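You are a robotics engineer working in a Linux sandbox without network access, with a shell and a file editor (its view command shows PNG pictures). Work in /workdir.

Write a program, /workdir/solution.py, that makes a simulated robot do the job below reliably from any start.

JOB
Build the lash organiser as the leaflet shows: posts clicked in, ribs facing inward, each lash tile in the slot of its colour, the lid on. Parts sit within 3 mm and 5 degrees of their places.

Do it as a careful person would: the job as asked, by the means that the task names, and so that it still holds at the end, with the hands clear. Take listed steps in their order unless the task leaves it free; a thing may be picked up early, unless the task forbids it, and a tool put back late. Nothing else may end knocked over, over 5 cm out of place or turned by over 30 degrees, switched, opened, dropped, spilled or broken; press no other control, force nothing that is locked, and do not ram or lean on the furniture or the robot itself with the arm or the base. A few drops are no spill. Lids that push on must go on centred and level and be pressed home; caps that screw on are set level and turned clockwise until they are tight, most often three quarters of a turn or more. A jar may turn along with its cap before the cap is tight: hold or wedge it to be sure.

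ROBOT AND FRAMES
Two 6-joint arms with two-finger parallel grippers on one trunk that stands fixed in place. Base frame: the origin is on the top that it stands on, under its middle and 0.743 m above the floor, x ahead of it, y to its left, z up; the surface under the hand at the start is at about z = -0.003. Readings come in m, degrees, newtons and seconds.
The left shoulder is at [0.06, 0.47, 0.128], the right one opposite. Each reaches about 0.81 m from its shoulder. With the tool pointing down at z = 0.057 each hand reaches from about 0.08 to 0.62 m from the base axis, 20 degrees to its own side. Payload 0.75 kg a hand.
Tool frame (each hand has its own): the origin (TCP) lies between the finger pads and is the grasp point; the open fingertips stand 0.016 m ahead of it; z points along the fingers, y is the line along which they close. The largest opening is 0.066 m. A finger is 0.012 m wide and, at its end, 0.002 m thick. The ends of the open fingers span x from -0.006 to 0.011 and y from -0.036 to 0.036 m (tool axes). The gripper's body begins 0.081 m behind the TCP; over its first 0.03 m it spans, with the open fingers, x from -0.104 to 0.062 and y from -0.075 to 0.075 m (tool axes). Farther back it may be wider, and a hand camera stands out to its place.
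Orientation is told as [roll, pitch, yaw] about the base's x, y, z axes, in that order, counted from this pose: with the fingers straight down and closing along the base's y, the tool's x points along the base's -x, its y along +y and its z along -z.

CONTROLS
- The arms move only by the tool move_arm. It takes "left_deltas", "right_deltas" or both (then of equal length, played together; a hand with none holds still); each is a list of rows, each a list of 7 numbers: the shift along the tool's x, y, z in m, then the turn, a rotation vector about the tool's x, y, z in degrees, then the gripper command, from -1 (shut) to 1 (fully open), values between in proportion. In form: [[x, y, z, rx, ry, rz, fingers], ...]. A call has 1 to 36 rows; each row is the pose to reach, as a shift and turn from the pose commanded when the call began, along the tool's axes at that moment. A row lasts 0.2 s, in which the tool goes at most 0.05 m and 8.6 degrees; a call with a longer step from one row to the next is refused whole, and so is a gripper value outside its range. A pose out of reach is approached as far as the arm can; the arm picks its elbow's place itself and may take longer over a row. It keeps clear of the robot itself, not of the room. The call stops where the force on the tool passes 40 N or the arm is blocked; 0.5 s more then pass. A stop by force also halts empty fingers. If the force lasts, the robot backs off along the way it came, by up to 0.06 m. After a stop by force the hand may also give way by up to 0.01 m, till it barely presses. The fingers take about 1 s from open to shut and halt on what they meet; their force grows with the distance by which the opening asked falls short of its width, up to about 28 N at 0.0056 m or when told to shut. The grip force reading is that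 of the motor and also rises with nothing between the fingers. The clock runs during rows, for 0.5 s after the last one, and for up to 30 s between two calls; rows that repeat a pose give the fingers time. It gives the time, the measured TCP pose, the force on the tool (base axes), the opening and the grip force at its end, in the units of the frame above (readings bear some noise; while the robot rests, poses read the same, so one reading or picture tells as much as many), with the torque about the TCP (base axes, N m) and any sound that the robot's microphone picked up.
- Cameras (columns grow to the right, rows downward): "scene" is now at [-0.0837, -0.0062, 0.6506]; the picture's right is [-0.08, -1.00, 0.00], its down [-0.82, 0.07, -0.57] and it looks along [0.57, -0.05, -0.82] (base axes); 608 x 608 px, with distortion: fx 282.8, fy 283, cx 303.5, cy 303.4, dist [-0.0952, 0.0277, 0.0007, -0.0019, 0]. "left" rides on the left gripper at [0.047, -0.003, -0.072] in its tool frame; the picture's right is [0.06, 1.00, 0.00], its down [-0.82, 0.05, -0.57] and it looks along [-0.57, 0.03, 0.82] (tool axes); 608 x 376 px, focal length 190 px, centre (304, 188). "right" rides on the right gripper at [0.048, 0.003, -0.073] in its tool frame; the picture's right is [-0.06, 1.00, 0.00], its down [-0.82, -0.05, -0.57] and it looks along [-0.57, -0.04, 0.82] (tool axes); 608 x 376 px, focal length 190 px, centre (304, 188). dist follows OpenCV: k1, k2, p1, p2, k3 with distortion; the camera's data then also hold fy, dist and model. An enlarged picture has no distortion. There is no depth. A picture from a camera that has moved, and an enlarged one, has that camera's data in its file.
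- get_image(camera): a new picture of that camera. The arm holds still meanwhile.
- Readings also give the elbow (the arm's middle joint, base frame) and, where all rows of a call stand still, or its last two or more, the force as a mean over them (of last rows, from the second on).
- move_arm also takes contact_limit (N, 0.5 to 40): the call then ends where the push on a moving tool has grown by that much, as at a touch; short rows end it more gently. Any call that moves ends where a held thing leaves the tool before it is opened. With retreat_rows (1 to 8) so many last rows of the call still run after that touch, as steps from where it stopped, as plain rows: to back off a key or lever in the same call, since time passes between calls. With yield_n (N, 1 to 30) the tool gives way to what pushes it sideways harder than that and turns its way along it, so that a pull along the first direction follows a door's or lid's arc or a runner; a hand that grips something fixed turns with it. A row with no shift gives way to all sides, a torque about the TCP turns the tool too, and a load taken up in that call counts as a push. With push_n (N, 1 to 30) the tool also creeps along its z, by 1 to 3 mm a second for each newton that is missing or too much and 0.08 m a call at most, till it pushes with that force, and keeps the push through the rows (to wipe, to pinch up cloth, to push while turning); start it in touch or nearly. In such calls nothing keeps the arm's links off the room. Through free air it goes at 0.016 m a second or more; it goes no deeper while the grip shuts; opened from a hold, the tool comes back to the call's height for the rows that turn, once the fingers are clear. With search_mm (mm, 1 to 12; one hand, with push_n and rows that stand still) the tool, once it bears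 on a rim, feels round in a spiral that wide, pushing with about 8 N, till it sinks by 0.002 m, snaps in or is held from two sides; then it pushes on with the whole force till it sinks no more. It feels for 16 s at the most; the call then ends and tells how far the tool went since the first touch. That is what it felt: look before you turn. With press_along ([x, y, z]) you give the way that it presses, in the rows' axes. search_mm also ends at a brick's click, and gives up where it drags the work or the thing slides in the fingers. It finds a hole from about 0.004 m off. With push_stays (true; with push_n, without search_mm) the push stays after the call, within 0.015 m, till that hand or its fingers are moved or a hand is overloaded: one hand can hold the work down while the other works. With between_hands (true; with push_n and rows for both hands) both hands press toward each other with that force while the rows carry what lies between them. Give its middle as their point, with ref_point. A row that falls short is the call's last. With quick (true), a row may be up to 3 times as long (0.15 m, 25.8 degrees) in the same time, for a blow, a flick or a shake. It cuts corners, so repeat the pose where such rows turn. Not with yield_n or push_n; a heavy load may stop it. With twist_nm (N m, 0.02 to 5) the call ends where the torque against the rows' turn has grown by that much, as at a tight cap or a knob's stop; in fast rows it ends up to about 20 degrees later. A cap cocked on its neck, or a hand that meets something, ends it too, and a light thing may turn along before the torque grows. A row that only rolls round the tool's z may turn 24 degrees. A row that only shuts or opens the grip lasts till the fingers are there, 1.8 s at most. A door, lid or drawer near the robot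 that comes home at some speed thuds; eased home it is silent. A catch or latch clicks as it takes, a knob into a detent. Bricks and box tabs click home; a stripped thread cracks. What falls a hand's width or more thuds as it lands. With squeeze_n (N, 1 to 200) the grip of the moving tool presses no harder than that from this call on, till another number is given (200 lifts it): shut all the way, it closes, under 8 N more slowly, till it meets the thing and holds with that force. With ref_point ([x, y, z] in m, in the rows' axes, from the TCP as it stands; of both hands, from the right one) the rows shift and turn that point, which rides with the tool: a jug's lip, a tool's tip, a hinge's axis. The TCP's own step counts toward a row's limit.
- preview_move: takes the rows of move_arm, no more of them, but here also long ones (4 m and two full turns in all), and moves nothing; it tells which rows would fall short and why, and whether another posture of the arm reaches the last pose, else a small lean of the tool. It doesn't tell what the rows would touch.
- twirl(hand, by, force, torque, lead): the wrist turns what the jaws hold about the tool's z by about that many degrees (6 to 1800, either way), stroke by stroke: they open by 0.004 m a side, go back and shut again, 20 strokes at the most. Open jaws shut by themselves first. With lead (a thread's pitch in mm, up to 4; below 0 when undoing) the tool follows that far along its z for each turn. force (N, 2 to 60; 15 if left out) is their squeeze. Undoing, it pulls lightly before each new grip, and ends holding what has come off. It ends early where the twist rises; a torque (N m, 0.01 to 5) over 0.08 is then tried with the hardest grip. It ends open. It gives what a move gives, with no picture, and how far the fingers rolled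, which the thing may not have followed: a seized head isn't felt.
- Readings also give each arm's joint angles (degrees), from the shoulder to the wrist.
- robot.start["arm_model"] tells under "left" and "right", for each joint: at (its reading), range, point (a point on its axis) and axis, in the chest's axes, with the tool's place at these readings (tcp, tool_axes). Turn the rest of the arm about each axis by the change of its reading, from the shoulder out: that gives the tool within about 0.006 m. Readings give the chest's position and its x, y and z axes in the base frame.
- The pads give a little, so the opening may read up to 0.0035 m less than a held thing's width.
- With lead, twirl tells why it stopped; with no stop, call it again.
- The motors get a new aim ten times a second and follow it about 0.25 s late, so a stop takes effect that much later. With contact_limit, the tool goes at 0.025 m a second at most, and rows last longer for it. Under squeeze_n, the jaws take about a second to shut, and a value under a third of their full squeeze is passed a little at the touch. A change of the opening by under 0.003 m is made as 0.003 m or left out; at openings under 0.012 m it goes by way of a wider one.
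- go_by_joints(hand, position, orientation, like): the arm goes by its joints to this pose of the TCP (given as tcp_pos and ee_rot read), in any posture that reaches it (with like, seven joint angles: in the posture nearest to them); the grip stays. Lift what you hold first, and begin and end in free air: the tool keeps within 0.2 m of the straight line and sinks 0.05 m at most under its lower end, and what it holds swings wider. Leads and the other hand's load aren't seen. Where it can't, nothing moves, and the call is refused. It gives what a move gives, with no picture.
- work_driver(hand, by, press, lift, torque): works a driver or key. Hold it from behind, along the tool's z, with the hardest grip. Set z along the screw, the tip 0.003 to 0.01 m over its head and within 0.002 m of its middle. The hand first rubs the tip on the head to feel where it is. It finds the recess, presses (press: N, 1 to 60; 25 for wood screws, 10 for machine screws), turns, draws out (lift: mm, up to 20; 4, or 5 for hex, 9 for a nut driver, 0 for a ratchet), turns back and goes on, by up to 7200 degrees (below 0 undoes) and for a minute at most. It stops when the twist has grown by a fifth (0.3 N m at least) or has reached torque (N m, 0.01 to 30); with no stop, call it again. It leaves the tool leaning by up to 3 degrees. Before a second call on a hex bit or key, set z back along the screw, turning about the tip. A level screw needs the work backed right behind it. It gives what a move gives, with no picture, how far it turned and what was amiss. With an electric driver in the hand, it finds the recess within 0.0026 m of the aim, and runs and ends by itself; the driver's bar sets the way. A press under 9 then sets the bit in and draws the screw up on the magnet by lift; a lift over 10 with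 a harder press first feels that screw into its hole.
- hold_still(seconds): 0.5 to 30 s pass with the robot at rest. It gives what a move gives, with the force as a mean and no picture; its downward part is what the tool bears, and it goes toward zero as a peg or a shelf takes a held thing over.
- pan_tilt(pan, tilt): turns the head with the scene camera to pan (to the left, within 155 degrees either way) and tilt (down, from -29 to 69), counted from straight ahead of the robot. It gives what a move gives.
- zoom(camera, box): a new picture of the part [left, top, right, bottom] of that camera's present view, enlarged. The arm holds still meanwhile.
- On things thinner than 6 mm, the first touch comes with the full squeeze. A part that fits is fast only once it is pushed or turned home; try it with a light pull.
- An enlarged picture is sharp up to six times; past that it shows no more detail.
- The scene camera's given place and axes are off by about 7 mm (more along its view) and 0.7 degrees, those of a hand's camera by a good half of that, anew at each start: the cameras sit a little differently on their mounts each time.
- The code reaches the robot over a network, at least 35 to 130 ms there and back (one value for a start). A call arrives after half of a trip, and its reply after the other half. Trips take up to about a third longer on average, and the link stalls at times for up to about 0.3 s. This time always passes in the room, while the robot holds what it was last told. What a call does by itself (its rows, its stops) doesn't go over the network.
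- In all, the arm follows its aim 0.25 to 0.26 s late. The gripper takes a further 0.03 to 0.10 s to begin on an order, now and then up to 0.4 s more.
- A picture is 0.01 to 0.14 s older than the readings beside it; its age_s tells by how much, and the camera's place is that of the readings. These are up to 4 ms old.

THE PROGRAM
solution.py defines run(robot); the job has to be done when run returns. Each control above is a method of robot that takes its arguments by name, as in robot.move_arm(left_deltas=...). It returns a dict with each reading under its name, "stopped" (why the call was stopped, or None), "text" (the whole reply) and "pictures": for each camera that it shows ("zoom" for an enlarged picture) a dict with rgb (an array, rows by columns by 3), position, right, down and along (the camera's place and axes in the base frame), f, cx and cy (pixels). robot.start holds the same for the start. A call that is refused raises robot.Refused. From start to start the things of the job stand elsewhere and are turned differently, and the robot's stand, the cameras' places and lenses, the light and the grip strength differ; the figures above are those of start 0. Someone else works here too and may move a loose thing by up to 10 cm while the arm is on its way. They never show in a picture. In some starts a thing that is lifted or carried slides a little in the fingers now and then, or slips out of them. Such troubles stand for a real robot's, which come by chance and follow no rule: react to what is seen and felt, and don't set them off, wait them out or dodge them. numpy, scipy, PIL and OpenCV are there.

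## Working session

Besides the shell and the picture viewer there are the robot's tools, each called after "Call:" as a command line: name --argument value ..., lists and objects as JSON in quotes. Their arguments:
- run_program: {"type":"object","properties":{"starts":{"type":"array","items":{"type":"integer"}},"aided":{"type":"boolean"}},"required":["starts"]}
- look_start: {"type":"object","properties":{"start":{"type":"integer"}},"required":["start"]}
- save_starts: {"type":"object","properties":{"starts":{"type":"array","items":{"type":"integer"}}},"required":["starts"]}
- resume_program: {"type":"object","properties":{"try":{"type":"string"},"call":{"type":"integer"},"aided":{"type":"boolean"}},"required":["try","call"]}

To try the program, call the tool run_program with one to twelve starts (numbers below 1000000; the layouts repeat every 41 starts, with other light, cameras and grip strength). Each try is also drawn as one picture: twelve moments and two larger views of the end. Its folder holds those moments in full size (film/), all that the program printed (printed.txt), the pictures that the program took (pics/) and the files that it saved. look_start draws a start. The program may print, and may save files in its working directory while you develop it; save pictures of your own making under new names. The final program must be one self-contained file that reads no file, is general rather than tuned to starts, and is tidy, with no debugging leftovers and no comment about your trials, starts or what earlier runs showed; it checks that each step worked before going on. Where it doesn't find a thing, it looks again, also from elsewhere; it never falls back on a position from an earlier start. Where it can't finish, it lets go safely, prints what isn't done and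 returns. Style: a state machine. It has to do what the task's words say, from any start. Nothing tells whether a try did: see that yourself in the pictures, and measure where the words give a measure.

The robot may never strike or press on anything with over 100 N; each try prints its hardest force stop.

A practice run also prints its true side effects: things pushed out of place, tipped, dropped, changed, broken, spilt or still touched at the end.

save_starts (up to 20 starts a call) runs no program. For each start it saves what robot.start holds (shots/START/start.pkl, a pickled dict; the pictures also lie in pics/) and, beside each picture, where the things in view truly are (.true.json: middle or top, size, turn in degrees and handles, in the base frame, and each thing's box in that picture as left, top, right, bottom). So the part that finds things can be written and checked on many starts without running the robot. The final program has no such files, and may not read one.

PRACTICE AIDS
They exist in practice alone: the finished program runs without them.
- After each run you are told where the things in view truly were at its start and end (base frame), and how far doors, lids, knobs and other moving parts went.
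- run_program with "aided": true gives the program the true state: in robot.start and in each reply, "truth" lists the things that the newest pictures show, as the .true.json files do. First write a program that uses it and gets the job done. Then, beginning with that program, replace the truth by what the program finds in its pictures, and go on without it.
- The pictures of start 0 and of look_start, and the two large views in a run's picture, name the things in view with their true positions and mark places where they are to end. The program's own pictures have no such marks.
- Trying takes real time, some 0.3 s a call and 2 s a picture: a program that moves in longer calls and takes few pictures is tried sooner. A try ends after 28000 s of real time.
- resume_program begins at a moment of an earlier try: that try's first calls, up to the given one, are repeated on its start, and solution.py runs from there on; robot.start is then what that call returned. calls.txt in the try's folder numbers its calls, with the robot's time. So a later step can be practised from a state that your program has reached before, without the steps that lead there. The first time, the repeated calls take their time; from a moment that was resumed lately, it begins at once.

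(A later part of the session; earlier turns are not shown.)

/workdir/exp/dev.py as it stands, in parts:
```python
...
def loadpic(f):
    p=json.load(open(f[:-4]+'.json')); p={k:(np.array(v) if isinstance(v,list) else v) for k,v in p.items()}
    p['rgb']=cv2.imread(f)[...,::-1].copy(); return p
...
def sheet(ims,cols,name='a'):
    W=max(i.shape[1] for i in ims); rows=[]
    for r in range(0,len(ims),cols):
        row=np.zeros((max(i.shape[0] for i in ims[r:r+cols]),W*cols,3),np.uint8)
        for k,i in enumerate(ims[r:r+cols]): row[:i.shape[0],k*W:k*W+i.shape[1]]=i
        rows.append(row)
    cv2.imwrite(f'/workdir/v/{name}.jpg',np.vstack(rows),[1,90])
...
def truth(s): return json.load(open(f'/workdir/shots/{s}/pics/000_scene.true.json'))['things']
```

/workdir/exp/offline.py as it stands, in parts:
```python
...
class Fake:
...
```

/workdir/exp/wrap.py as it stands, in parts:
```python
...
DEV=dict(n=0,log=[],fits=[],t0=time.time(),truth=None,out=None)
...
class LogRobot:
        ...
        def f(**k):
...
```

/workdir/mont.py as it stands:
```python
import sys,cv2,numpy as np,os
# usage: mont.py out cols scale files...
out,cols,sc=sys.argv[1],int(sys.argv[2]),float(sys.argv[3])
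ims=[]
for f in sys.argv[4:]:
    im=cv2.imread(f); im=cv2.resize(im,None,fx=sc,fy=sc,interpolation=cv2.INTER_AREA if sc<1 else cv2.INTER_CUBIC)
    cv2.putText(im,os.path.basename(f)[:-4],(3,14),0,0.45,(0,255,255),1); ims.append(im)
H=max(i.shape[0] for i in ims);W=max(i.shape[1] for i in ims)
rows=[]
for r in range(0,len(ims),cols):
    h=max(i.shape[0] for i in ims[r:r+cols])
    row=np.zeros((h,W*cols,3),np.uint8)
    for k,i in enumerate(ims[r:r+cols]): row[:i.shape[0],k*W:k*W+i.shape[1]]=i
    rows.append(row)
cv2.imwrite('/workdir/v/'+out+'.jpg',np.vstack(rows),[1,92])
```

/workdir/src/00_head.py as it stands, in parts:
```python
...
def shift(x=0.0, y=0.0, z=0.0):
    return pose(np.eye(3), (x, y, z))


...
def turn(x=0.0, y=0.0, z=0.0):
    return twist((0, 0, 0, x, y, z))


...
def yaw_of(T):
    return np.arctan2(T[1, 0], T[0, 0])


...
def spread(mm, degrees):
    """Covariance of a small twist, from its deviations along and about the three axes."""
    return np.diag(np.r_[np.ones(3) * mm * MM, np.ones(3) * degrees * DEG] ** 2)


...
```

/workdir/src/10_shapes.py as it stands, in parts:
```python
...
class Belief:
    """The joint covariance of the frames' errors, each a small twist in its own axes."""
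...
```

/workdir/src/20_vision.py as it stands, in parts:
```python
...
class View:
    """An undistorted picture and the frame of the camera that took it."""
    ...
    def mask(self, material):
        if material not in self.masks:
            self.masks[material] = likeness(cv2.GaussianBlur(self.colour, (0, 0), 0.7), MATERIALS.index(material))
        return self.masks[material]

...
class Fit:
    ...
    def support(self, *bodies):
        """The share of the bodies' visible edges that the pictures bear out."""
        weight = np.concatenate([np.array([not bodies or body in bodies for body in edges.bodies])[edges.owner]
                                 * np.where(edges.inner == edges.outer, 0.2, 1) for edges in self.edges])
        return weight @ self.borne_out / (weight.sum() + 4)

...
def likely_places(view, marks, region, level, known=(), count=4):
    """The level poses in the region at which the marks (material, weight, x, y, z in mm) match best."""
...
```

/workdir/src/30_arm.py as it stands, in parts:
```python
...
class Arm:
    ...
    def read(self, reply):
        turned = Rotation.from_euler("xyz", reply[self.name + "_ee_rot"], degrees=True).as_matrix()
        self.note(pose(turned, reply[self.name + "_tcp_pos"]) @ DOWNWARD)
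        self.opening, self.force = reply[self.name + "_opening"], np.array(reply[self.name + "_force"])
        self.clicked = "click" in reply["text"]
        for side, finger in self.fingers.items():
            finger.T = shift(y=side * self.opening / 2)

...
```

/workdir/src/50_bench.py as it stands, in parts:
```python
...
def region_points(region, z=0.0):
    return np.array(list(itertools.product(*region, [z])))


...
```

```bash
    def calibrate(self):
        bench = self.bench
        for arm in bench.arms.values():
            target = (bench.foot.world[:3, 3] + bench.trays[arm.name].world[:3, 3]) / 2
            bearing = np.arctan2(*(target - arm.shoulder)[1::-1])
            seen = 0
            for distance, yaw, tilt, opening in ((0.36, 0, 5, 66), (0.42, 90, 20, 24), (0.42, -90, 15, 66)):
                arm.asked = opening * MM
                arm.travel(shift(*arm.shoulder[:2], 0.19) @ turn(z=bearing) @ shift(distance)
                           @ turn(z=yaw * DEG * arm.side) @ DOWNWARD @ turn(y=tilt * DEG))
                tips = apply(arm.tool.world, region_points((span(0.02), span(0.045))))
                views = [bench.view(arm.name), bench.view(arm.name, tips)]
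                bench.learn_mount(arm, views)
                seen += bench.confirm(views[:1], starts=500) and bench.confirm(views)
            self.stand_aside(arm)
            if seen < 2:
                raise Setback(f"the {arm.name} camera does not recognise the bench")
        return self.choose

    # Deciding what comes next.

    def choose(self):
        bench = self.bench
        seats = [seat for seat in bench.seats if seat.part is None]
        if not seats:
            return None
        foot = bench.foot.world
        if stretch(bench, *foot[:2, 3], yaw_of(foot)) > 0.555 + 0.004 * self.drags:
            return self.drag
        parts = bench.loose(seats[0].name)
        if not parts:
            raise Setback("missing")
        arm = self.arm = bench.arms[parts[0].kind.hand]
        seat = self.seat = max((seat for seat in seats if seat.name == seats[0].name),
                               key=lambda seat: norm((foot @ seat.T)[:3, 3] - arm.shoulder))
        plans = [(*plan_pick(bench, arm, part, part.kind.grips, lambda grip: best_way(bench, arm, part, seat, grip)[0]),
                  part) for part in parts]
        cost, self.grip, self.opening, self.part = min(plans, key=lambda plan: plan[0] + 3 * plan[3].failures)
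        if cost > 12:
            raise Setback("no grip")
        return self.pick

    def drag(self):
        """Pulls the foot by a socket towards where both arms reach all its seats."""
        bench, foot = self.bench, self.bench.foot
        self.drags += 1
        arm, corner, stroke = plan_drag(bench)
        self.arm = arm
        socket = np.r_[corner, 0] * MM
        grip = min((grip for grip, _ in grips([(*corner, 6.5)], {0: 0}, 4)),
                   key=lambda grip: max(abs(arm.angles(T @ grip)[5]) for T in stroke)
                   - 100 * min(bench.clearance(T @ grip, 0, foot) for T in (stroke[0], stroke[-1])))
        self.stand_aside(bench.other(arm))
        arm.asked = 29 * MM
        arm.travel(raised(foot.world @ grip, 60 * MM))
        arm.line(raised(foot.world @ grip, 25 * MM))
        self.belief.doubt(foot, spread([2, 2, 0], [0, 0, 1]))
        if not bench.confirm([bench.view(arm.name)], foot):
            raise Setback("the foot is not where it was")
        self.close_on(arm, foot.world @ grip, 17 * MM)
        for _ in range(8):
            start, hand = foot.world, arm.tool.world
            arm.follow([arm.solve(T @ inverse(start) @ hand) for T in stroke[1:6]], learn=False)
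            moved = apply(arm.tool.world, PADS)[:2]
            guess = shift(*moved, foot.T[2, 3]) @ turn(z=yaw_of(stroke[:6][-1])) @ shift(*-socket)
            self.belief.place(foot, guess, bench.table, about(socket, spread([4, 4, 0.2], [0.1, 0.1, 5])))
            views = [bench.view("scene", apply(foot.world, FOOT.outline)), bench.view(arm.name)]
            if not bench.confirm(views, foot, starts=300) or arm.opening < 14 * MM:
                break
            if stretch(bench, *foot.T[:2, 3], yaw_of(foot.T)) < 0.542:
                break
            *holding, stroke = plan_drag(bench, (arm, corner))
            if holding != [arm, corner]:
                break
        arm.follow([arm.q] * 2)
        arm.grip(29 * MM)
        arm.rise(50 * MM)
        self.stand_aside(arm)
        bench.find_foot()
        return self.choose

    # Taking a part.

    def close_on(self, arm, T, thickness):
        """Lowers the open fingers to the pose and shuts them on something that thick."""
        arm.line(raised(T, 22 * MM))
        arm.dip(arm.poise(T, PADS, 5 * MM, 0.8 * MM), PADS)
        arm.grip(0)
        if not thickness - 3.6 * MM < arm.opening < thickness + 3 * MM:
            raise Setback("the fingers did not get hold")

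    def pick(self):
        bench, arm, part = self.bench, self.arm, self.part
        self.watch(bench.other(arm))
        arm.asked = 45 * MM
        arm.travel(raised(part.world @ self.grip, part.kind.lift - 10 * MM))
        self.belief.doubt(part, spread(1, 1))
        if not bench.confirm([bench.view(arm.name)], part, starts=200):
            raise Setback(f"the {part.name} is not where it was")
        arm.grip(self.opening)
        self.close_on(arm, part.world @ self.grip, part.kind.thickness)
        self.take_up(arm, part)
        arm.rise(part.kind.lift)
        self.attempts = 0
        return self.carry

    def take_up(self, arm, part):
        """Notes that the part now lies flat between the pads."""
        miss = untwist(shift(*-PADS) @ inverse(arm.tool.world) @ part.world @ self.grip @ shift(*PADS))
        held = shift(*PADS) @ twist(miss * [1, 0, 1, 0, 1, 0]) @ shift(*-PADS) @ inverse(self.grip)
        self.belief.place(part, held, arm.tool, spread(0, 0))
        arm.held = part
        self.allow_slip(1, 1)

    def allow_slip(self, mm, degrees):
        pads = adjoint(inverse(self.part.T) @ shift(*PADS))
        self.belief.doubt(self.part, pads @ spread([mm, 0.2, mm], [0.7, degrees, 0.7]) @ pads.T)

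    def see_held(self):
        """Looks at the held part and the foot from all three cameras."""
        bench, arm, part = self.bench, self.arm, self.part
        if arm.opening < min(part.kind.thickness - 3.6 * MM, 4 * MM):
            raise Setback(f"the {part.name} has slipped out")
        points = np.vstack([apply(T, part.shape.outline) for T in (part.world, bench.foot.world @ self.way)])
        views = [bench.view(arm.name, points if part.name == "post" else None), bench.view("scene", points),
                 bench.view(bench.other(arm).name, points)]
        for mm, degrees in ((1.5, 2), (6, 10)):
            self.allow_slip(mm, degrees)
            self.belief.doubt(bench.foot, spread([mm / 2, mm / 2, 0], [0, 0, degrees / 6]))
            if bench.confirm(views, part, bench.foot, starts=300):
                return
        raise Setback(f"the {part.name} or the foot is not where it should be")

    # Putting it in.

    def tool_for(self, height):
        """The tool's pose that has the held part that high over its seat."""
        return raised(self.bench.foot.world @ self.way, height) @ inverse(self.part.T)

    def carry(self):
        arm, part = self.arm, self.part
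        self.way = best_way(self.bench, arm, part, self.seat, self.grip)[1]
        arm.travel(self.tool_for(hover_height(part.kind) + 15 * MM))
        self.see_held()
        return self.insert

    def insert(self):
        arm, part, kind = self.arm, self.part, self.part.kind
        tip = apply(part.T, (0, 0, kind.tip))
        self.attempts += 1
        arm.line(self.tool_for(hover_height(kind) - 5 * MM))
        arm.dip(arm.poise(self.tool_for(kind.entry - 1 * MM), tip, 4 * MM, 0.35 * MM) + 6 * MM, tip)
        if self.seat.miss(part, self.bench.foot)[2] < kind.entry - 4 * MM:
            if kind.entry > 10 * MM:
                arm.line(self.tool_for(0), 4 * MM, learn=False)
            arm.press(tip, 30 if part.name == "post" else 8)
        self.see_held()
        miss = self.seat.miss(part, self.bench.foot)
        if norm(miss[:3]) < 2 * MM and norm(miss[3:]) < 3 * DEG:
            return self.release
        if self.attempts > 4:
            raise Setback(f"the {part.name} does not go in")
        arm.rise(hover_height(kind) - miss[2])
        self.see_held()
        return self.insert

    def release(self):
        arm, part = self.arm, self.part
        arm.grip(part.kind.thickness + 8 * MM)
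        arm.held, self.seat.part = None, part
        self.belief.place(part, self.way, self.bench.foot, spread(0.5, 0.6))
        arm.rise(45 * MM)
        return self.choose


def run(robot):
    Job(robot).run()
E
cat > exp/wrap.py <<'E'


# ================================================================ DEV WRAPPER
import pickle, time, os, sys, traceback, io
np.set_printoptions(precision=2,suppress=True,linewidth=200)
DEV=dict(n=0,log=[],fits=[],t0=time.time(),truth=None,out=None)
def P(*a):
    if DEV['out'] is None: DEV['out']=open('dev.txt','w')
    print(f"[{DEV['n']}]",*a,file=DEV['out'],flush=True)
def md(v): return np.r_[v[:3]/MM,v[3:]/DEG]
class LogRobot:
    def __init__(s,r): s.r=r; s.start=r.start; s.Refused=r.Refused
    def __getattr__(s,n):
        def f(**k):
            try: r=getattr(s.r,n)(**k)
            except s.r.Refused as e: P('REFUSED',n,e); raise
            DEV['n']+=1
            q={a:b for a,b in r.items() if a!='pictures'}; q['pictures']={c:{a:b for a,b in p.items() if a!='rgb'} for c,p in r.get('pictures',{}).items()}
            DEV['log'].append((n,k,q))
            if r.get('stopped'): P('STOPPED',r['stopped'])
            for l in r['text'].split('\n'):
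                if any(w in l for w in ('sound','click','thud','heard','microph')): P('SOUND',l)
            return r
        return f
def overlay(fit,k):
    e=fit.edges[k]; im=np.clip(e.view.colour*160,0,255).astype(np.uint8)[...,::-1].copy()
    o=sum(len(x.pixels) for x in fit.edges[:k])
    for b in set(e.owner):
        B=e.bodies[b]; m=np.flatnonzero(e.owner==b)
        for p,ok in zip(e.view.project(apply(B.world,B.shape.points[e.index[m]])),fit.borne_out[o+m]):
            cv2.circle(im,tuple(np.rint(np.clip(p,-999,9999)*8).astype(int)),6,(0,255,0) if ok else (255,0,255),-1,cv2.LINE_AA,3)
    return im
def savefit(fit,tag):
    ims=[overlay(fit,k) for k in range(len(fit.edges))]; H=max(i.shape[0] for i in ims)
    small=[i for i in ims if i.shape[0]<400]
    if len(small)==2 and len(ims)==3: ims=[cv2.resize(np.vstack(small),(492,608),interpolation=cv2.INTER_AREA)]+[i for i in ims if i.shape[0]>400]
    cv2.imwrite(f"fit_{DEV['n']:04d}_{tag}.jpg",np.hstack([np.pad(i,((0,H-i.shape[0]),(0,0),(0,0))) for i in ims]),[1,85])
    cnt={}
    for e in fit.edges:
        for b in e.owner: cnt[e.bodies[b]]=cnt.get(e.bodies[b],0)+1
    job=DEV.get('job'); key=[b for b in cnt if b is job.part or b is job.bench.foot or (cnt[b]>40 and fit.support(b)<0.45)]
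    P('  fit',tag,'sup %.2f sur %.1f n %d'%(fit.support(),fit.surprise,len(fit.noise)),' '.join('%s%s:%.2f/%d'%('*'*(b is job.part),b.name,fit.support(b),cnt[b]) for b in key))
_acc,_undo=Fit.accept,Fit.undo
Fit.accept=lambda s:(savefit(s,'ok'),_acc(s))[1]
Fit.undo=lambda s:(savefit(s,'no'),_undo(s))[1]
def spy(cls,name,after):
    f=getattr(cls,name)
    def g(s,*a,**k):
        n=DEV['n']; r=f(s,*a,**k); after(s,a,r,DEV['n']-n); return r
    g.__name__=name; setattr(cls,name,g)
def held_miss():
    j=DEV['job']
    if j.part is None or j.part.parent is None or j.bench.foot.parent is None: return ''
    if j.arm.held: return md(j.seat.miss(j.part,j.bench.foot))
    return (apply(j.arm.tool.world,PADS)-apply(j.part.world@j.grip,PADS))/MM if j.grip is not None else ''
spy(Arm,'poise',lambda s,a,r,n:P('  poise calls',n,'above %.1f'%(r/MM),held_miss()))
spy(Arm,'dip',lambda s,a,r,n:P('  dip',held_miss(),'F',s.force))
spy(Arm,'press',lambda s,a,r,n:P('  press',r,'calls',n,held_miss(),'F',[x[2][s.name+'_force'] for x in DEV['log'][-n-1:] if 'time' in x[2]]))
spy(Arm,'grip',lambda s,a,r,n:a[0]==0 and P('  grip %.1f'%(s.opening/MM),held_miss()))
spy(Job,'see_held',lambda s,a,r,n:P('  seen',held_miss(),'inhand',md(untwist(shift(*-PADS)@s.part.T@s.grip@shift(*PADS))),'open %.1f'%(s.arm.opening/MM)))
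def named():
    d={k:v for k,v in globals().items() if isinstance(v,Shape)}; d.update(TILES); d.update({'F%d'%k:v for k,v in FINGERS.items()}); d.update({'K'+k:v for k,v in KINDS.items()})
    d.update({'C'+c.__name__:c for c in (Frame,Part,Seat,Arm,Bench,Belief,Job)}); d['robot']=DEV['robot']; return d
def dump(job,f):
    ids={id(v):k for k,v in named().items()}
    class Pk(pickle.Pickler):
        def persistent_id(s,o):
            if isinstance(o,np.ndarray) and o.dtype==np.uint8: return 'rgb%d'%o.shape[0]
            return ids.get(id(o))
    with open(f,'wb') as h: Pk(h).dump(job)
def load(f):
    d=named()
    class Up(pickle.Unpickler):
        def persistent_load(s,k): return np.zeros((int(k[3:]),608,3),np.uint8) if k.startswith('rgb') else d[k]
    return Up(open(f,'rb')).load()
class Halt(BaseException): pass
def dev_step(s,state):
    b=s.bench; done=sum(x.part is not None for x in b.seats)
    extra=''
    if state.__name__=='choose':
        dump(s,f"state_{DEV['n']:04d}.pkl"); extra=f"done {done} foot {b.foot.world[:3,3]/MM} {yaw_of(b.foot.world)/DEG:.1f} t={time.time()-DEV['t0']:.0f} cpu={time.process_time():.0f}"
        if done>=OPT.get('until',99): P('choose',extra); raise Halt
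    if state.__name__=='pick': extra=f"{s.part.name} at {s.part.world[:3,3]/MM} axis {s.part.world[:3,2]} pads {apply(s.grip,PADS)/MM} tilt {np.arctan2(s.grip[2,0],-s.grip[2,2])/DEG:.0f} open {s.opening/MM:.0f} q {np.round(s.arm.angles(s.part.world@s.grip)/DEG)}"
    P(state.__name__,extra)
    if DEV['n']>OPT.get('calls',3000): raise Halt
    try: return state()
    except Exception as e: P('SETBACK',repr(e)); raise
Job.step=dev_step
def run(robot):
    r=DEV['robot']=LogRobot(robot); pickle.dump(robot.start,open('start.pkl','wb'))
    try:
        if OPT.get('state') and robot.start['time']>1:
            job=DEV['job']=load(OPT['state']); job.run(job.choose)
        else:
            job=DEV['job']=Job(r); job.run()
    except Halt: pass
    except Exception: P(traceback.format_exc()); print(traceback.format_exc()[-600:])
    pickle.dump(DEV['log'],open('log.pkl','wb'))
    b=DEV['job'].bench; print('seated',sum(x.part is not None for x in b.seats),'calls',DEV['n'],'real %.0f'%(time.time()-DEV['t0']))
E
cat > build.py <<'E'
import sys,glob
# build.py [final] key=value ...
s=''.join(open(f).read() for f in sorted(glob.glob('/workdir/src/*.py')))
if 'final' not in sys.argv:
    opt={a.split('=')[0]:(int(a.split('=')[1]) if a.split('=')[1].isdigit() else a.split('=')[1]) for a in sys.argv[1:]}
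    s+=f'\nOPT={opt!r}\n'+open('/workdir/exp/wrap.py').read()
open('/workdir/solution.py','w').write(s); compile(s,'solution.py','exec'); print(len(s.split('\n')),'lines')
E
cat > exp/offline.py <<'E'
# survey test with zooms cut from a full scene picture
exec(open('/workdir/exp/dev.py').read()); OPT={}
exec(open('/workdir/exp/wrap.py').read())
os.makedirs('/tmp/o',exist_ok=True); os.chdir('/tmp/o')
for f in glob.glob('*.jpg'): os.remove(f)
class Fake:
    Refused=KeyError
    def __init__(s,n):
        s.start=pickle.load(open(f'/workdir/shots/{n}/start.pkl','rb')); s.p=loadpic(f'/workdir/runs/008_start{n}/pics/003_scene.png')
    def zoom(s,camera,box):
        p=s.p; k=608/(box[2]-box[0]); K=np.array([[p['f'],0,p['cx']-.5],[0,p['fy'],p['cy']-.5],[0,0,1]]); q={**p,'f':p['f']*k,'cx':(p['cx']-box[0])*k,'cy':(p['cy']-box[1])*k}
        m=cv2.initUndistortRectifyMap(K,p['dist'],None,np.array([[q['f'],0,q['cx']-.5],[0,q['f'],q['cy']-.5],[0,0,1]]),(608,608),cv2.CV_32FC1)
        q['rgb']=cv2.remap(p['rgb'],*m,cv2.INTER_CUBIC); return {'pictures':{'zoom':q},'text':''}
Arm.travel=lambda *a:None
DEV['out']=sys.stdout
for n in map(int,sys.argv[1:]):
    DEV['robot']=LogRobot(Fake(n)); j=DEV['job']=Job(DEV['robot']); t=time.time()
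    try: j.survey()
    except Setback as e: print(e)
    print(time.time()-t,[(x.name,x.world[:3,3].round(3).tolist()) for x in j.bench.things() if 'tile' not in x.name and 'panel' not in x.name],len(j.bench.things()))
    t=time.time(); a,c,st=plan_drag(j.bench); print(a.name,c,len(st),st[0][:2,3],yaw_of(st[0])/DEG,st[-1][:2,3],yaw_of(st[-1])/DEG,time.time()-t)
    j.bench.foot.T=inverse(j.bench.table.T)@st[-1]; t=time.time()
    try: print(j.choose().__name__,time.time()-t)
    except Setback as e: print(e)
E
export OMP_NUM_THREADS=1; python3 exp/offline.py 0 1
```

```text
[1]   fit ok sup 0.82 sur 2.5 n 657 
[2]   fit ok sup 0.81 sur 1.6 n 508 
the foot is not in sight
0.7645361423492432 [] 2
left (-102, -50) 15 [0.35 0.12] 6.952716655581036 [0.24 0.02] 12.337435088331212 0.06852841377258301
missing
[7]   fit ok sup 0.75 sur 0.8 n 738 
[8]   fit ok sup 0.82 sur 1.0 n 572 
the foot is not in sight
0.7957117557525635 [] 2
left (-102, -50) 21 [0.18 0.12] -120.7470114139649 [ 0.26 -0.01] -166.76556776958336 0.06840729713439941
missing
```

```bash
cd /workdir && cat > /tmp/t.py <<'E'
import sys; sys.argv=sys.argv[:1]
exec(open('/workdir/exp/offline.py').read())
ims=[]
for n in (0,1,3,6,8,12,15,18):
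    DEV['robot']=LogRobot(Fake(n)); j=DEV['job']=Job(DEV['robot']); b=j.bench
    view = b.view("scene", region_points(((0.06, 0.58), (-0.32, 0.24))))
    pl=likely_places(view, FOOT_MARKS, ((0.12, 0.5), (-0.24, 0.16)), b.level, count=3); print(n,b.greys,[(T[:2,3],round(yaw_of(T)/DEG)) for T in pl],truth(n)[0]['centre'],truth(n)[0]['yaw'])
    v=View(loadpic(f'/workdir/runs/008_start{n}/pics/004_zoom.png'),b.cameras['scene'],b.greys['scene'])
    for T in pl[:1]:
        for a in (0,np.pi):
            b.foot.T=T@turn(z=a)@shift(z=.016); f=Fit([v],[b.foot],[b.foot],Belief([(b.foot,spread([5,5,8],[.6,.6,3]))]),100); print('   ',f.support(),f.score)
    ims.append(np.uint8(np.dstack([view.mask('gold'),view.mask('tray'),view.mask('marble')])*255)[::2,::2])
sheet(ims,4)
E
python3 /tmp/t.py
```

```text
0 {'scene': array([165.46, 154.79, 140.52], dtype=float32), 'right': array([155.79, 147.56, 139.44], dtype=float32), 'left': array([165.74, 156.69, 146.4 ], dtype=float32)} [(array([ 0.36, -0.01]), -12), (array([0.35, 0.12]), -172), (array([0.22, 0.14]), -88)] [0.358, -0.02, 0.01] -12.0
    0.9249169435215946 267.9159190496884
    0.6100068540095956 175.87137186137215
1 {'scene': array([157.04, 151.78, 147.06], dtype=float32), 'right': array([188.76, 181.53, 175.98], dtype=float32), 'left': array([165.95, 162.49, 158.92], dtype=float32)} [(array([ 0.29, -0.01]), 116), (array([0.15, 0.16]), 92), (array([0.18, 0.12]), 60)] [0.305, -0.01, 0.013] 117.0
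    0.9393442622950818 317.9636417580786
    0.6134320465362242 216.33925969838012
3 {'scene': array([146.55, 143.8 , 139.46], dtype=float32), 'right': array([148.19, 143.  , 135.83], dtype=float32), 'left': array([154.33, 148.69, 141.13], dtype=float32)} [(array([ 0.27, -0.07]), -28), (array([0.17, 0.07]), 124), (array([0.19, 0.07]), 136)] [0.275, -0.064, 0.005] -27.0
    0.941942485078676 322.7931075987582
    0.6321467098166129 223.97991119289986
6 {'scene': array([144.77, 135.68, 119.43], dtype=float32), 'right': array([145.62, 133.47, 118.49], dtype=float32), 'left': array([174.63, 162.73, 143.9 ], dtype=float32)} [(array([ 0.28, -0.06]), 164), (array([0.26, 0.15]), -8), (array([0.16, 0.02]), 68)] [0.276, -0.064, 0.011] 166.0
    0.9207175925925924 290.1310628582288
    0.591324200913242 192.1479985957943
8 {'scene': array([162.53, 152.57, 141.04], dtype=float32), 'right': array([195.  , 183.36, 169.22], dtype=float32), 'left': array([151.15, 143.42, 133.14], dtype=float32)} [(array([ 0.36, -0.08]), -52), (array([0.26, 0.11]), -20), (array([0.23, 0.08]), -48)] [0.346, -0.084, 0.011] -54.0
    0.9477447744774478 330.2971005340781
    0.6519976838448176 225.57061104055538
12 {'scene': array([174.9 , 156.37, 134.47], dtype=float32), 'right': array([143.4 , 127.5 , 110.72], dtype=float32), 'left': array([157.25, 147.38, 132.3 ], dtype=float32)} [(array([ 0.33, -0.04]), -100), (array([0.18, 0.05]), 164), (array([0.22, 0.06]), 128)] [0.336, -0.035, 0.006] -99.0
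    0.9075723830734965 294.98380056480045
    0.686626746506986 191.08146761134563
15 {'scene': array([159.42, 151.93, 143.81], dtype=float32), 'right': array([172.19, 160.46, 151.48], dtype=float32), 'left': array([198.01, 184.89, 173.08], dtype=float32)} [(array([ 0.29, -0.04]), 156), (array([0.19, 0.07]), 112), (array([0.2 , 0.09]), 124)] [0.295, -0.04, 0.006] 156.0
    0.9474260679079956 332.4018282000855
    0.6504745951982133 230.25149733198813
18 {'scene': array([181.32, 164.89, 149.16], dtype=float32), 'right': array([180.84, 167.83, 154.81], dtype=float32), 'left': array([164.29, 153.97, 141.93], dtype=float32)} [(array([ 0.34, -0.04]), 168), (array([0.21, 0.16]), 48), (array([0.14, 0.  ]), 168)] [0.344, -0.039, 0.006] 167.0
    0.9474660074165636 294.05085094096376
    0.6391625615763548 202.79288593700576
```

```bash
cd /workdir && python3 build.py until=2
```

```text
1508 lines
```

Call:
run_program --starts '[0,3]' --aided true

```text
start 0: the program ran to its end; ended at 222 s after 141 calls; force stops 0; side effects: none; picture: runs/009_start0/film.png
truly, at the start (base frame, m): organiser foot middle [0.358, -0.02, 0.01], turned -12.0 degrees; ribbed side panel middle [0.366, -0.345, 0.024], turned -87.0 degrees; end panel middle [0.283, -0.408, 0.024], turned -87.0 degrees; ribbed side panel middle [0.322, -0.347, 0.024], turned -87.0 degrees; end panel middle [0.277, -0.292, 0.024], turned -87.0 degrees; white lash tile middle [0.399, 0.238, 0.035], turned 3.0 degrees; yellow lash tile middle [0.404, 0.166, 0.035], turned 3.0 degrees; orange lash tile middle [0.395, 0.31, 0.035], turned 3.0 degrees; red lash tile middle [0.405, 0.142, 0.035], turned 3.0 degrees; pink lash tile middle [0.398, 0.262, 0.035], turned 3.0 degrees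; purple lash tile middle [0.394, 0.334, 0.035], turned 3.0 degrees; blue lash tile middle [0.402, 0.19, 0.035], turned 3.0 degrees; teal lash tile middle [0.397, 0.286, 0.035], turned 3.0 degrees; green lash tile middle [0.401, 0.214, 0.035], turned 3.0 degrees; organiser lid middle [0.456, -0.339, 0.021], turned -87.0 degrees; corner post middle [0.127, 0.304, 0.006], turned 44.0 degrees
truly, at the end (base frame, m): organiser foot middle [0.282, -0.03, 0.01], turned 23.0 degrees; ribbed side panel middle [0.366, -0.345, 0.024], turned -87.0 degrees; end panel middle [0.283, -0.408, 0.024], turned -87.0 degrees; ribbed side panel middle [0.322, -0.347, 0.024], turned -87.0 degrees; end panel middle [0.277, -0.292, 0.024], turned -87.0 degrees; white lash tile middle [0.399, 0.238, 0.035], turned 3.0 degrees; yellow lash tile middle [0.404, 0.166, 0.035], turned 3.0 degrees; orange lash tile middle [0.395, 0.31, 0.035], turned 3.0 degrees; red lash tile middle [0.405, 0.142, 0.035], turned 3.0 degrees; pink lash tile middle [0.398, 0.262, 0.035], turned 3.0 degrees; purple lash tile middle [0.394, 0.334, 0.035], turned 3.0 degrees; blue lash tile middle [0.402, 0.19, 0.035], turned 3.0 degrees; teal lash tile middle [0.397, 0.286, 0.035], turned 3.0 degrees; green lash tile middle [0.401, 0.214, 0.035], turned 3.0 degrees; organiser lid middle [0.456, -0.339, 0.021], turned -87.0 degrees; corner post middle [0.393, -0.032, 0.048], turned 112.0 degrees
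choose: no grip
seated 1 calls 141 real 277

start 3: the program ran to its end; ended at 266 s after 159 calls; force stops 0; side effects: none; picture: runs/009_start3/film.png
truly, at the start (base frame, m): organiser foot middle [0.275, -0.064, 0.005], turned -27.0 degrees; ribbed side panel middle [0.351, -0.354, 0.019], turned -87.0 degrees; end panel middle [0.268, -0.417, 0.019], turned -87.0 degrees; ribbed side panel middle [0.307, -0.356, 0.019], turned -87.0 degrees; end panel middle [0.261, -0.301, 0.019], turned -87.0 degrees; white lash tile middle [0.352, 0.245, 0.03], turned 7.0 degrees; yellow lash tile middle [0.36, 0.173, 0.03], turned 7.0 degrees; orange lash tile middle [0.344, 0.316, 0.03], turned 7.0 degrees; red lash tile middle [0.363, 0.149, 0.03], turned 7.0 degrees; pink lash tile middle [0.349, 0.269, 0.03], turned 7.0 degrees; purple lash tile middle [0.341, 0.34, 0.03], turned 7.0 degrees; blue lash tile middle [0.357, 0.197, 0.03], turned 7.0 degrees; teal lash tile middle [0.346, 0.292, 0.03], turned 7.0 degrees; green lash tile middle [0.355, 0.221, 0.03], turned 7.0 degrees; organiser lid middle [0.44, -0.349, 0.016], turned -87.0 degrees; corner post middle [0.082, 0.127, 0.001], turned -68.0 degrees
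truly, at the end (base frame, m): organiser foot middle [0.262, -0.042, 0.005], turned -13.0 degrees; ribbed side panel middle [0.351, -0.354, 0.019], turned -87.0 degrees; end panel middle [0.268, -0.417, 0.019], turned -87.0 degrees; ribbed side panel middle [0.307, -0.356, 0.019], turned -87.0 degrees; end panel middle [0.261, -0.301, 0.019], turned -87.0 degrees; white lash tile middle [0.352, 0.245, 0.03], turned 7.0 degrees; yellow lash tile middle [0.36, 0.173, 0.03], turned 7.0 degrees; orange lash tile middle [0.344, 0.316, 0.03], turned 7.0 degrees; red lash tile middle [0.363, 0.149, 0.03], turned 7.0 degrees; pink lash tile middle [0.349, 0.269, 0.03], turned 7.0 degrees; purple lash tile middle [0.341, 0.34, 0.03], turned 7.0 degrees; blue lash tile middle [0.357, 0.197, 0.03], turned 7.0 degrees; teal lash tile middle [0.346, 0.292, 0.03], turned 7.0 degrees; green lash tile middle [0.355, 0.221, 0.03], turned 7.0 degrees; organiser lid middle [0.44, -0.349, 0.016], turned -87.0 degrees; corner post middle [0.082, 0.127, 0.001], turned -68.0 degrees
seated 2 calls 159 real 338
```

```bash
cd /workdir; cat runs/009_start0/dev.txt; echo; cat runs/009_start3/dev.txt | sed -n '/choose/,$p'
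```

```text
[0] begin 
[2] survey 
[5]   fit ok sup 0.84 sur 2.4 n 603 
[6]   fit ok sup 0.83 sur 1.6 n 455 
[8]   fit ok sup 0.92 sur 3.9 n 800 foot:0.92/434
[9]   fit ok sup 0.83 sur 4.7 n 2344 
[10]   fit ok sup 0.84 sur 3.0 n 1584 
[11] calibrate 
[14]   fit ok sup 0.70 sur 2.3 n 379 
[14]   fit ok sup 0.84 sur 2.4 n 730 foot:0.81/34
[14]   fit ok sup 0.85 sur 2.7 n 1696 foot:0.90/77 green tile:0.43/62
[17]   fit no sup 0.38 sur 0.8 n 398 :0.21/200
[17]   fit ok sup 0.83 sur 2.1 n 604 foot:0.87/146 panel tray:0.15/41
[17]   fit ok sup 0.81 sur 1.7 n 1257 foot:0.85/150 panel tray:0.15/41
[20]   fit ok sup 0.87 sur 0.8 n 375 
[20]   fit ok sup 0.82 sur 1.5 n 677 foot:0.84/93
[20]   fit ok sup 0.83 sur 2.0 n 1115 foot:0.83/182
[24]   fit ok sup 0.73 sur 2.0 n 403 
[24]   fit ok sup 0.87 sur 2.0 n 462 foot:0.59/43
[24]   fit ok sup 0.85 sur 2.4 n 742 foot:0.83/181
[27]   fit ok sup 0.51 sur 1.7 n 382 :0.25/183
[27]   fit ok sup 0.84 sur 2.1 n 263 foot:0.79/117
[27]   fit ok sup 0.71 sur 2.2 n 740 foot:0.81/266
[30]   fit ok sup 0.83 sur 0.8 n 390 
[30]   fit ok sup 0.81 sur 2.8 n 559 foot:0.66/69
[30]   fit ok sup 0.87 sur 2.4 n 946 foot:0.86/183
[31] choose done 0 foot [358.97 -12.75  10.71] -11.8 t=75 cpu=8
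[31] drag 
[34]   fit ok sup 0.89 sur 1.6 n 309 foot:0.83/154
[36]   poise calls 1 above 5.8 
[37]   dip  F [-0.2 -1.9  3.8]
[39]   grip 16.9 
[42]   fit ok sup 0.81 sur 3.8 n 711 foot:0.82/337
[45]   fit ok sup 0.71 sur 2.6 n 861 foot:0.77/411
[48]   fit no sup 0.26 sur 2.4 n 741 foot:0.24/379 tile tray:0.30/296
[49] STOPPED stopped in row 1 (left hand): the held thing left the tool; the commanded pose is now the measured one
[56]   fit ok sup 0.93 sur 0.9 n 714 foot:0.94/477
[56] choose done 0 foot [292.62  -9.75  10.8 ] 18.4 t=120 cpu=10
[56] drag 
[59]   fit ok sup 0.72 sur 3.7 n 528 foot:0.80/138
[62]   poise calls 2 above 5.6 
[63]   dip  F [-2.2  2.6  2.4]
[65]   grip 16.9 
[68]   fit ok sup 0.81 sur 3.6 n 1078 foot:0.91/568
[71]   fit ok sup 0.79 sur 2.5 n 1077 foot:0.90/561
[74]   fit ok sup 0.86 sur 1.6 n 971 foot:0.92/516
[77]   fit ok sup 0.81 sur 1.8 n 980 foot:0.89/509
[80]   fit ok sup 0.79 sur 1.1 n 926 foot:0.90/501
[83]   fit ok sup 0.79 sur 1.0 n 949 foot:0.90/510
[86]   fit ok sup 0.86 sur 1.7 n 971 foot:0.89/513
[89]   fit ok sup 0.84 sur 1.5 n 958 foot:0.89/489
[95]   fit ok sup 0.91 sur 0.6 n 486 foot:0.91/485
[95] choose done 0 foot [280.86 -22.89  10.61] 22.7 t=185 cpu=15
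[95] pick post at [142.72 324.7    2.09] axis [-0.71 -0.71  0.02] pads [ 0.  0. 50.] tilt -44 open 23 q [-101.   15.  133.   23.   74.   19.]
[99]   fit ok sup 0.65 sur 4.9 n 633 *post:0.91/43
[102]   poise calls 1 above 3.6 [-0.21 -2.28  3.89]
[103]   dip [0.34 0.99 0.01] F [0.6 2.7 2.5]
[105]   grip 17.3 [0.34 1.09 0.01]
[106] carry 
[111]   fit ok sup 0.86 sur 5.2 n 2515 foot:0.93/722 *post:0.93/453
[111]   seen [-1.39 -0.92 40.62  0.44 -0.34  0.41] inhand [ 0.44  0.02 -1.45 -0.91 -0.11  0.11] open 17.3
[111] insert 
[129]   poise calls 17 above 5.0 [ 0.11  0.17 12.54  0.15 -0.53 -0.02]
[130]   dip [-0.98  0.87  4.33  0.15  0.17 -0.02] F [-3.3  4.   1.6]
[133] SOUND heard: snap
[136]   press False calls 6 [-5.29  0.44 -3.49 -0.16  1.46 -0.31] F [[-3.3, 4.0, 1.6], [-0.1, 1.1, 5.7], [7.1, -8.2, 14.8], [3.9, -3.4, 15.4], [6.4, -8.9, 20.9], [8.1, -10.6, 24.9], [0.2, 1.1, -1.4]]
[139]   fit ok sup 0.89 sur 3.8 n 1928 foot:0.95/640 *post:0.91/416
[139]   seen [ 0.05 -0.   -0.62 -0.13 -0.79 -0.5 ] inhand [-3.36 -0.   -2.02 -0.96 -2.34  0.28] open 17.3
[139] release 
[141] choose done 1 foot [280.63 -22.27  11.79] 22.7 t=277 cpu=17
[141] SETBACK Setback('no grip')

[31] choose done 0 foot [275.45 -66.75   5.56] -27.0 t=76 cpu=8
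[31] drag 
[34]   fit ok sup 0.89 sur 0.5 n 96 foot:0.84/55
[36]   poise calls 1 above 7.6 
[37]   dip  F [-3.7 -5.8  1.5]
[39]   grip 16.9 
[42]   fit ok sup 0.92 sur 3.1 n 569 foot:0.92/472
[45]   fit ok sup 0.83 sur 2.4 n 573 foot:0.85/473
[52]   fit ok sup 0.91 sur 1.2 n 492 foot:0.91/492
[52] choose done 0 foot [262.24 -43.95   5.9 ] -12.5 t=117 cpu=9
[52] pick post at [164.77 322.06   4.16] axis [0.01 0.01 1.  ] pads [ 0.  0. 42.] tilt -52 open 30 q [ -96.    2.  142.   36.   78. -155.]
[56]   fit ok sup 0.66 sur 2.4 n 567 *post:0.86/68 white tile:0.33/52
[59]   poise calls 1 above 3.4 [ 0.08 -1.37  4.04]
[60]   dip [-0.22  1.19  0.2 ] F [0.8 3.6 1.2]
[62]   grip 17.2 [-0.12  1.91 -0.68]
[63] carry 
[68]   fit ok sup 0.70 sur 4.9 n 2170 foot:0.87/550 *post:0.91/365 tile tray:0.43/428
[68]   seen [-0.17 -0.3  44.45 -0.65  0.61 -0.43] inhand [-1.71  0.   -2.41  0.97  0.19 -0.71] open 16.9
[68] insert 
[77]   poise calls 8 above 5.2 [ 0.55 -0.43 13.06  0.09 -0.62  0.06]
[78]   dip [ 0.4   0.87  6.89  0.6  -0.32  0.06] F [-2.7  4.2  3.4]
[81]   fit ok sup 0.76 sur 3.1 n 1853 foot:0.93/516 *post:0.90/346
[81]   seen [ 0.06  0.64  6.36  0.46 -0.41  0.31] inhand [-1.55  0.09 -2.75  0.76  0.05 -0.83] open 16.9
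[85]   fit ok sup 0.78 sur 2.6 n 2211 foot:0.83/651 *post:0.92/378
[85]   seen [-0.9   1.38 19.31  0.66 -0.38 -0.03] inhand [-1.58  0.06 -2.92  0.94  0.11 -0.71] open 16.9
[85] insert 
[87]   poise calls 1 above 6.2 [ 0.58 -0.49 14.05 -0.15 -0.47 -0.12]
[88]   dip [-0.3   0.49  5.66  0.27 -0.11 -0.2 ] F [-3.9  3.5  2.7]
[91]   fit ok sup 0.78 sur 2.0 n 1853 foot:0.93/511 *post:0.91/349
[91]   seen [-0.38  0.22  4.89  0.28 -0.19 -0.08] inhand [-1.53  0.06 -2.79  0.76  0.04 -0.66] open 16.9
[95]   fit ok sup 0.80 sur 1.9 n 2177 foot:0.84/650 *post:0.95/359
[95]   seen [ 0.13 -0.05 18.53 -0.23 -0.62 -0.04] inhand [-1.6   0.07 -2.73  0.35 -0.77 -0.29] open 16.9
[95] insert 
[109]   poise calls 13 above 5.2 [ 1.3  -0.17 12.91 -0.43 -0.12  0.11]
[110]   dip [-0.36  0.2   2.41 -0.03  0.69  0.09] F [-6.4  7.1  2.9]
[114] SOUND heard: snap
[116]   press False calls 6 [-0.11  0.09  0.19  0.08  0.32 -0.15] F [[-6.4, 7.1, 2.9], [-2.7, 2.4, 7.4], [1.8, -3.9, 15.7], [-0.3, -0.1, 20.0], [1.2, -3.3, 22.7], [2.2, -4.3, 26.1], [-0.6, -1.6, -1.7]]
[119]   fit ok sup 0.78 sur 1.5 n 1636 foot:0.94/403 *post:0.88/335
[119]   seen [ 0.03 -0.06  0.01 -0.1   0.07  0.14] inhand [-1.76  0.07 -2.84 -0.01 -1.05 -0.23] open 16.9
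[119] release 
[121] choose done 1 foot [262.31 -43.75   6.41] -12.4 t=251 cpu=15
[121] pick post at [ 27.57 232.02  -2.67] axis [0.88 0.48 0.02] pads [ 0.  0. 42.] tilt -52 open 23 q [-53.  -1. 152. -51.  50. -42.]
[124]   fit ok sup 0.48 sur 2.5 n 303 tile tray:0.08/98 *post:0.92/45
[127]   poise calls 1 above 2.4 [ 0.66 -1.57  2.77]
[128]   dip [-1.01  0.73 -1.39] F [-1.3  2.9  0.4]
[130]   grip 16.9 [-1.24  0.73 -1.37]
[131] carry 
[136]   fit ok sup 0.82 sur 3.7 n 1838 foot:0.82/370 *post:0.81/289
[136]   seen [-1.68  2.58 37.12  0.24  1.56  0.51] inhand [ 0.54 -0.02 -2.41 -0.31  1.18 -0.08] open 16.9
[136] insert 
[147]   poise calls 10 above 5.3 [ 0.57  1.39 13.43  0.56 -0.2   0.05]
[148]   dip [-0.18  0.12  3.65 -0.32  0.01  0.03] F [-4.1  3.3  2.3]
[151] SOUND heard: snap
[154]   press False calls 6 [-0.93  0.33 -0.17 -0.02  0.61  0.02] F [[-4.1, 3.3, 2.3], [-2.3, 0.9, 7.6], [-3.4, 1.6, 10.8], [2.0, -1.4, 17.8], [2.7, -2.2, 23.4], [0.2, -1.2, 25.6], [4.5, -5.0, -1.5]]
[157]   fit ok sup 0.82 sur 2.0 n 1639 foot:0.81/325 *post:0.84/242
[157]   seen [ 0.16  0.04  0.13 -0.21 -0.44  0.32] inhand [-0.16  0.08 -2.89 -0.48 -0.02 -0.35] open 16.9
[157] release 
[159] choose done 2 foot [262.15 -43.61   6.29] -12.4 t=338 cpu=17
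```

```bash
cd /workdir && python3 mont.py a 1 1 runs/009_start0/fit_{0017_no,0048_no,0111_ok}.jpg
```

```text
(no output)
```

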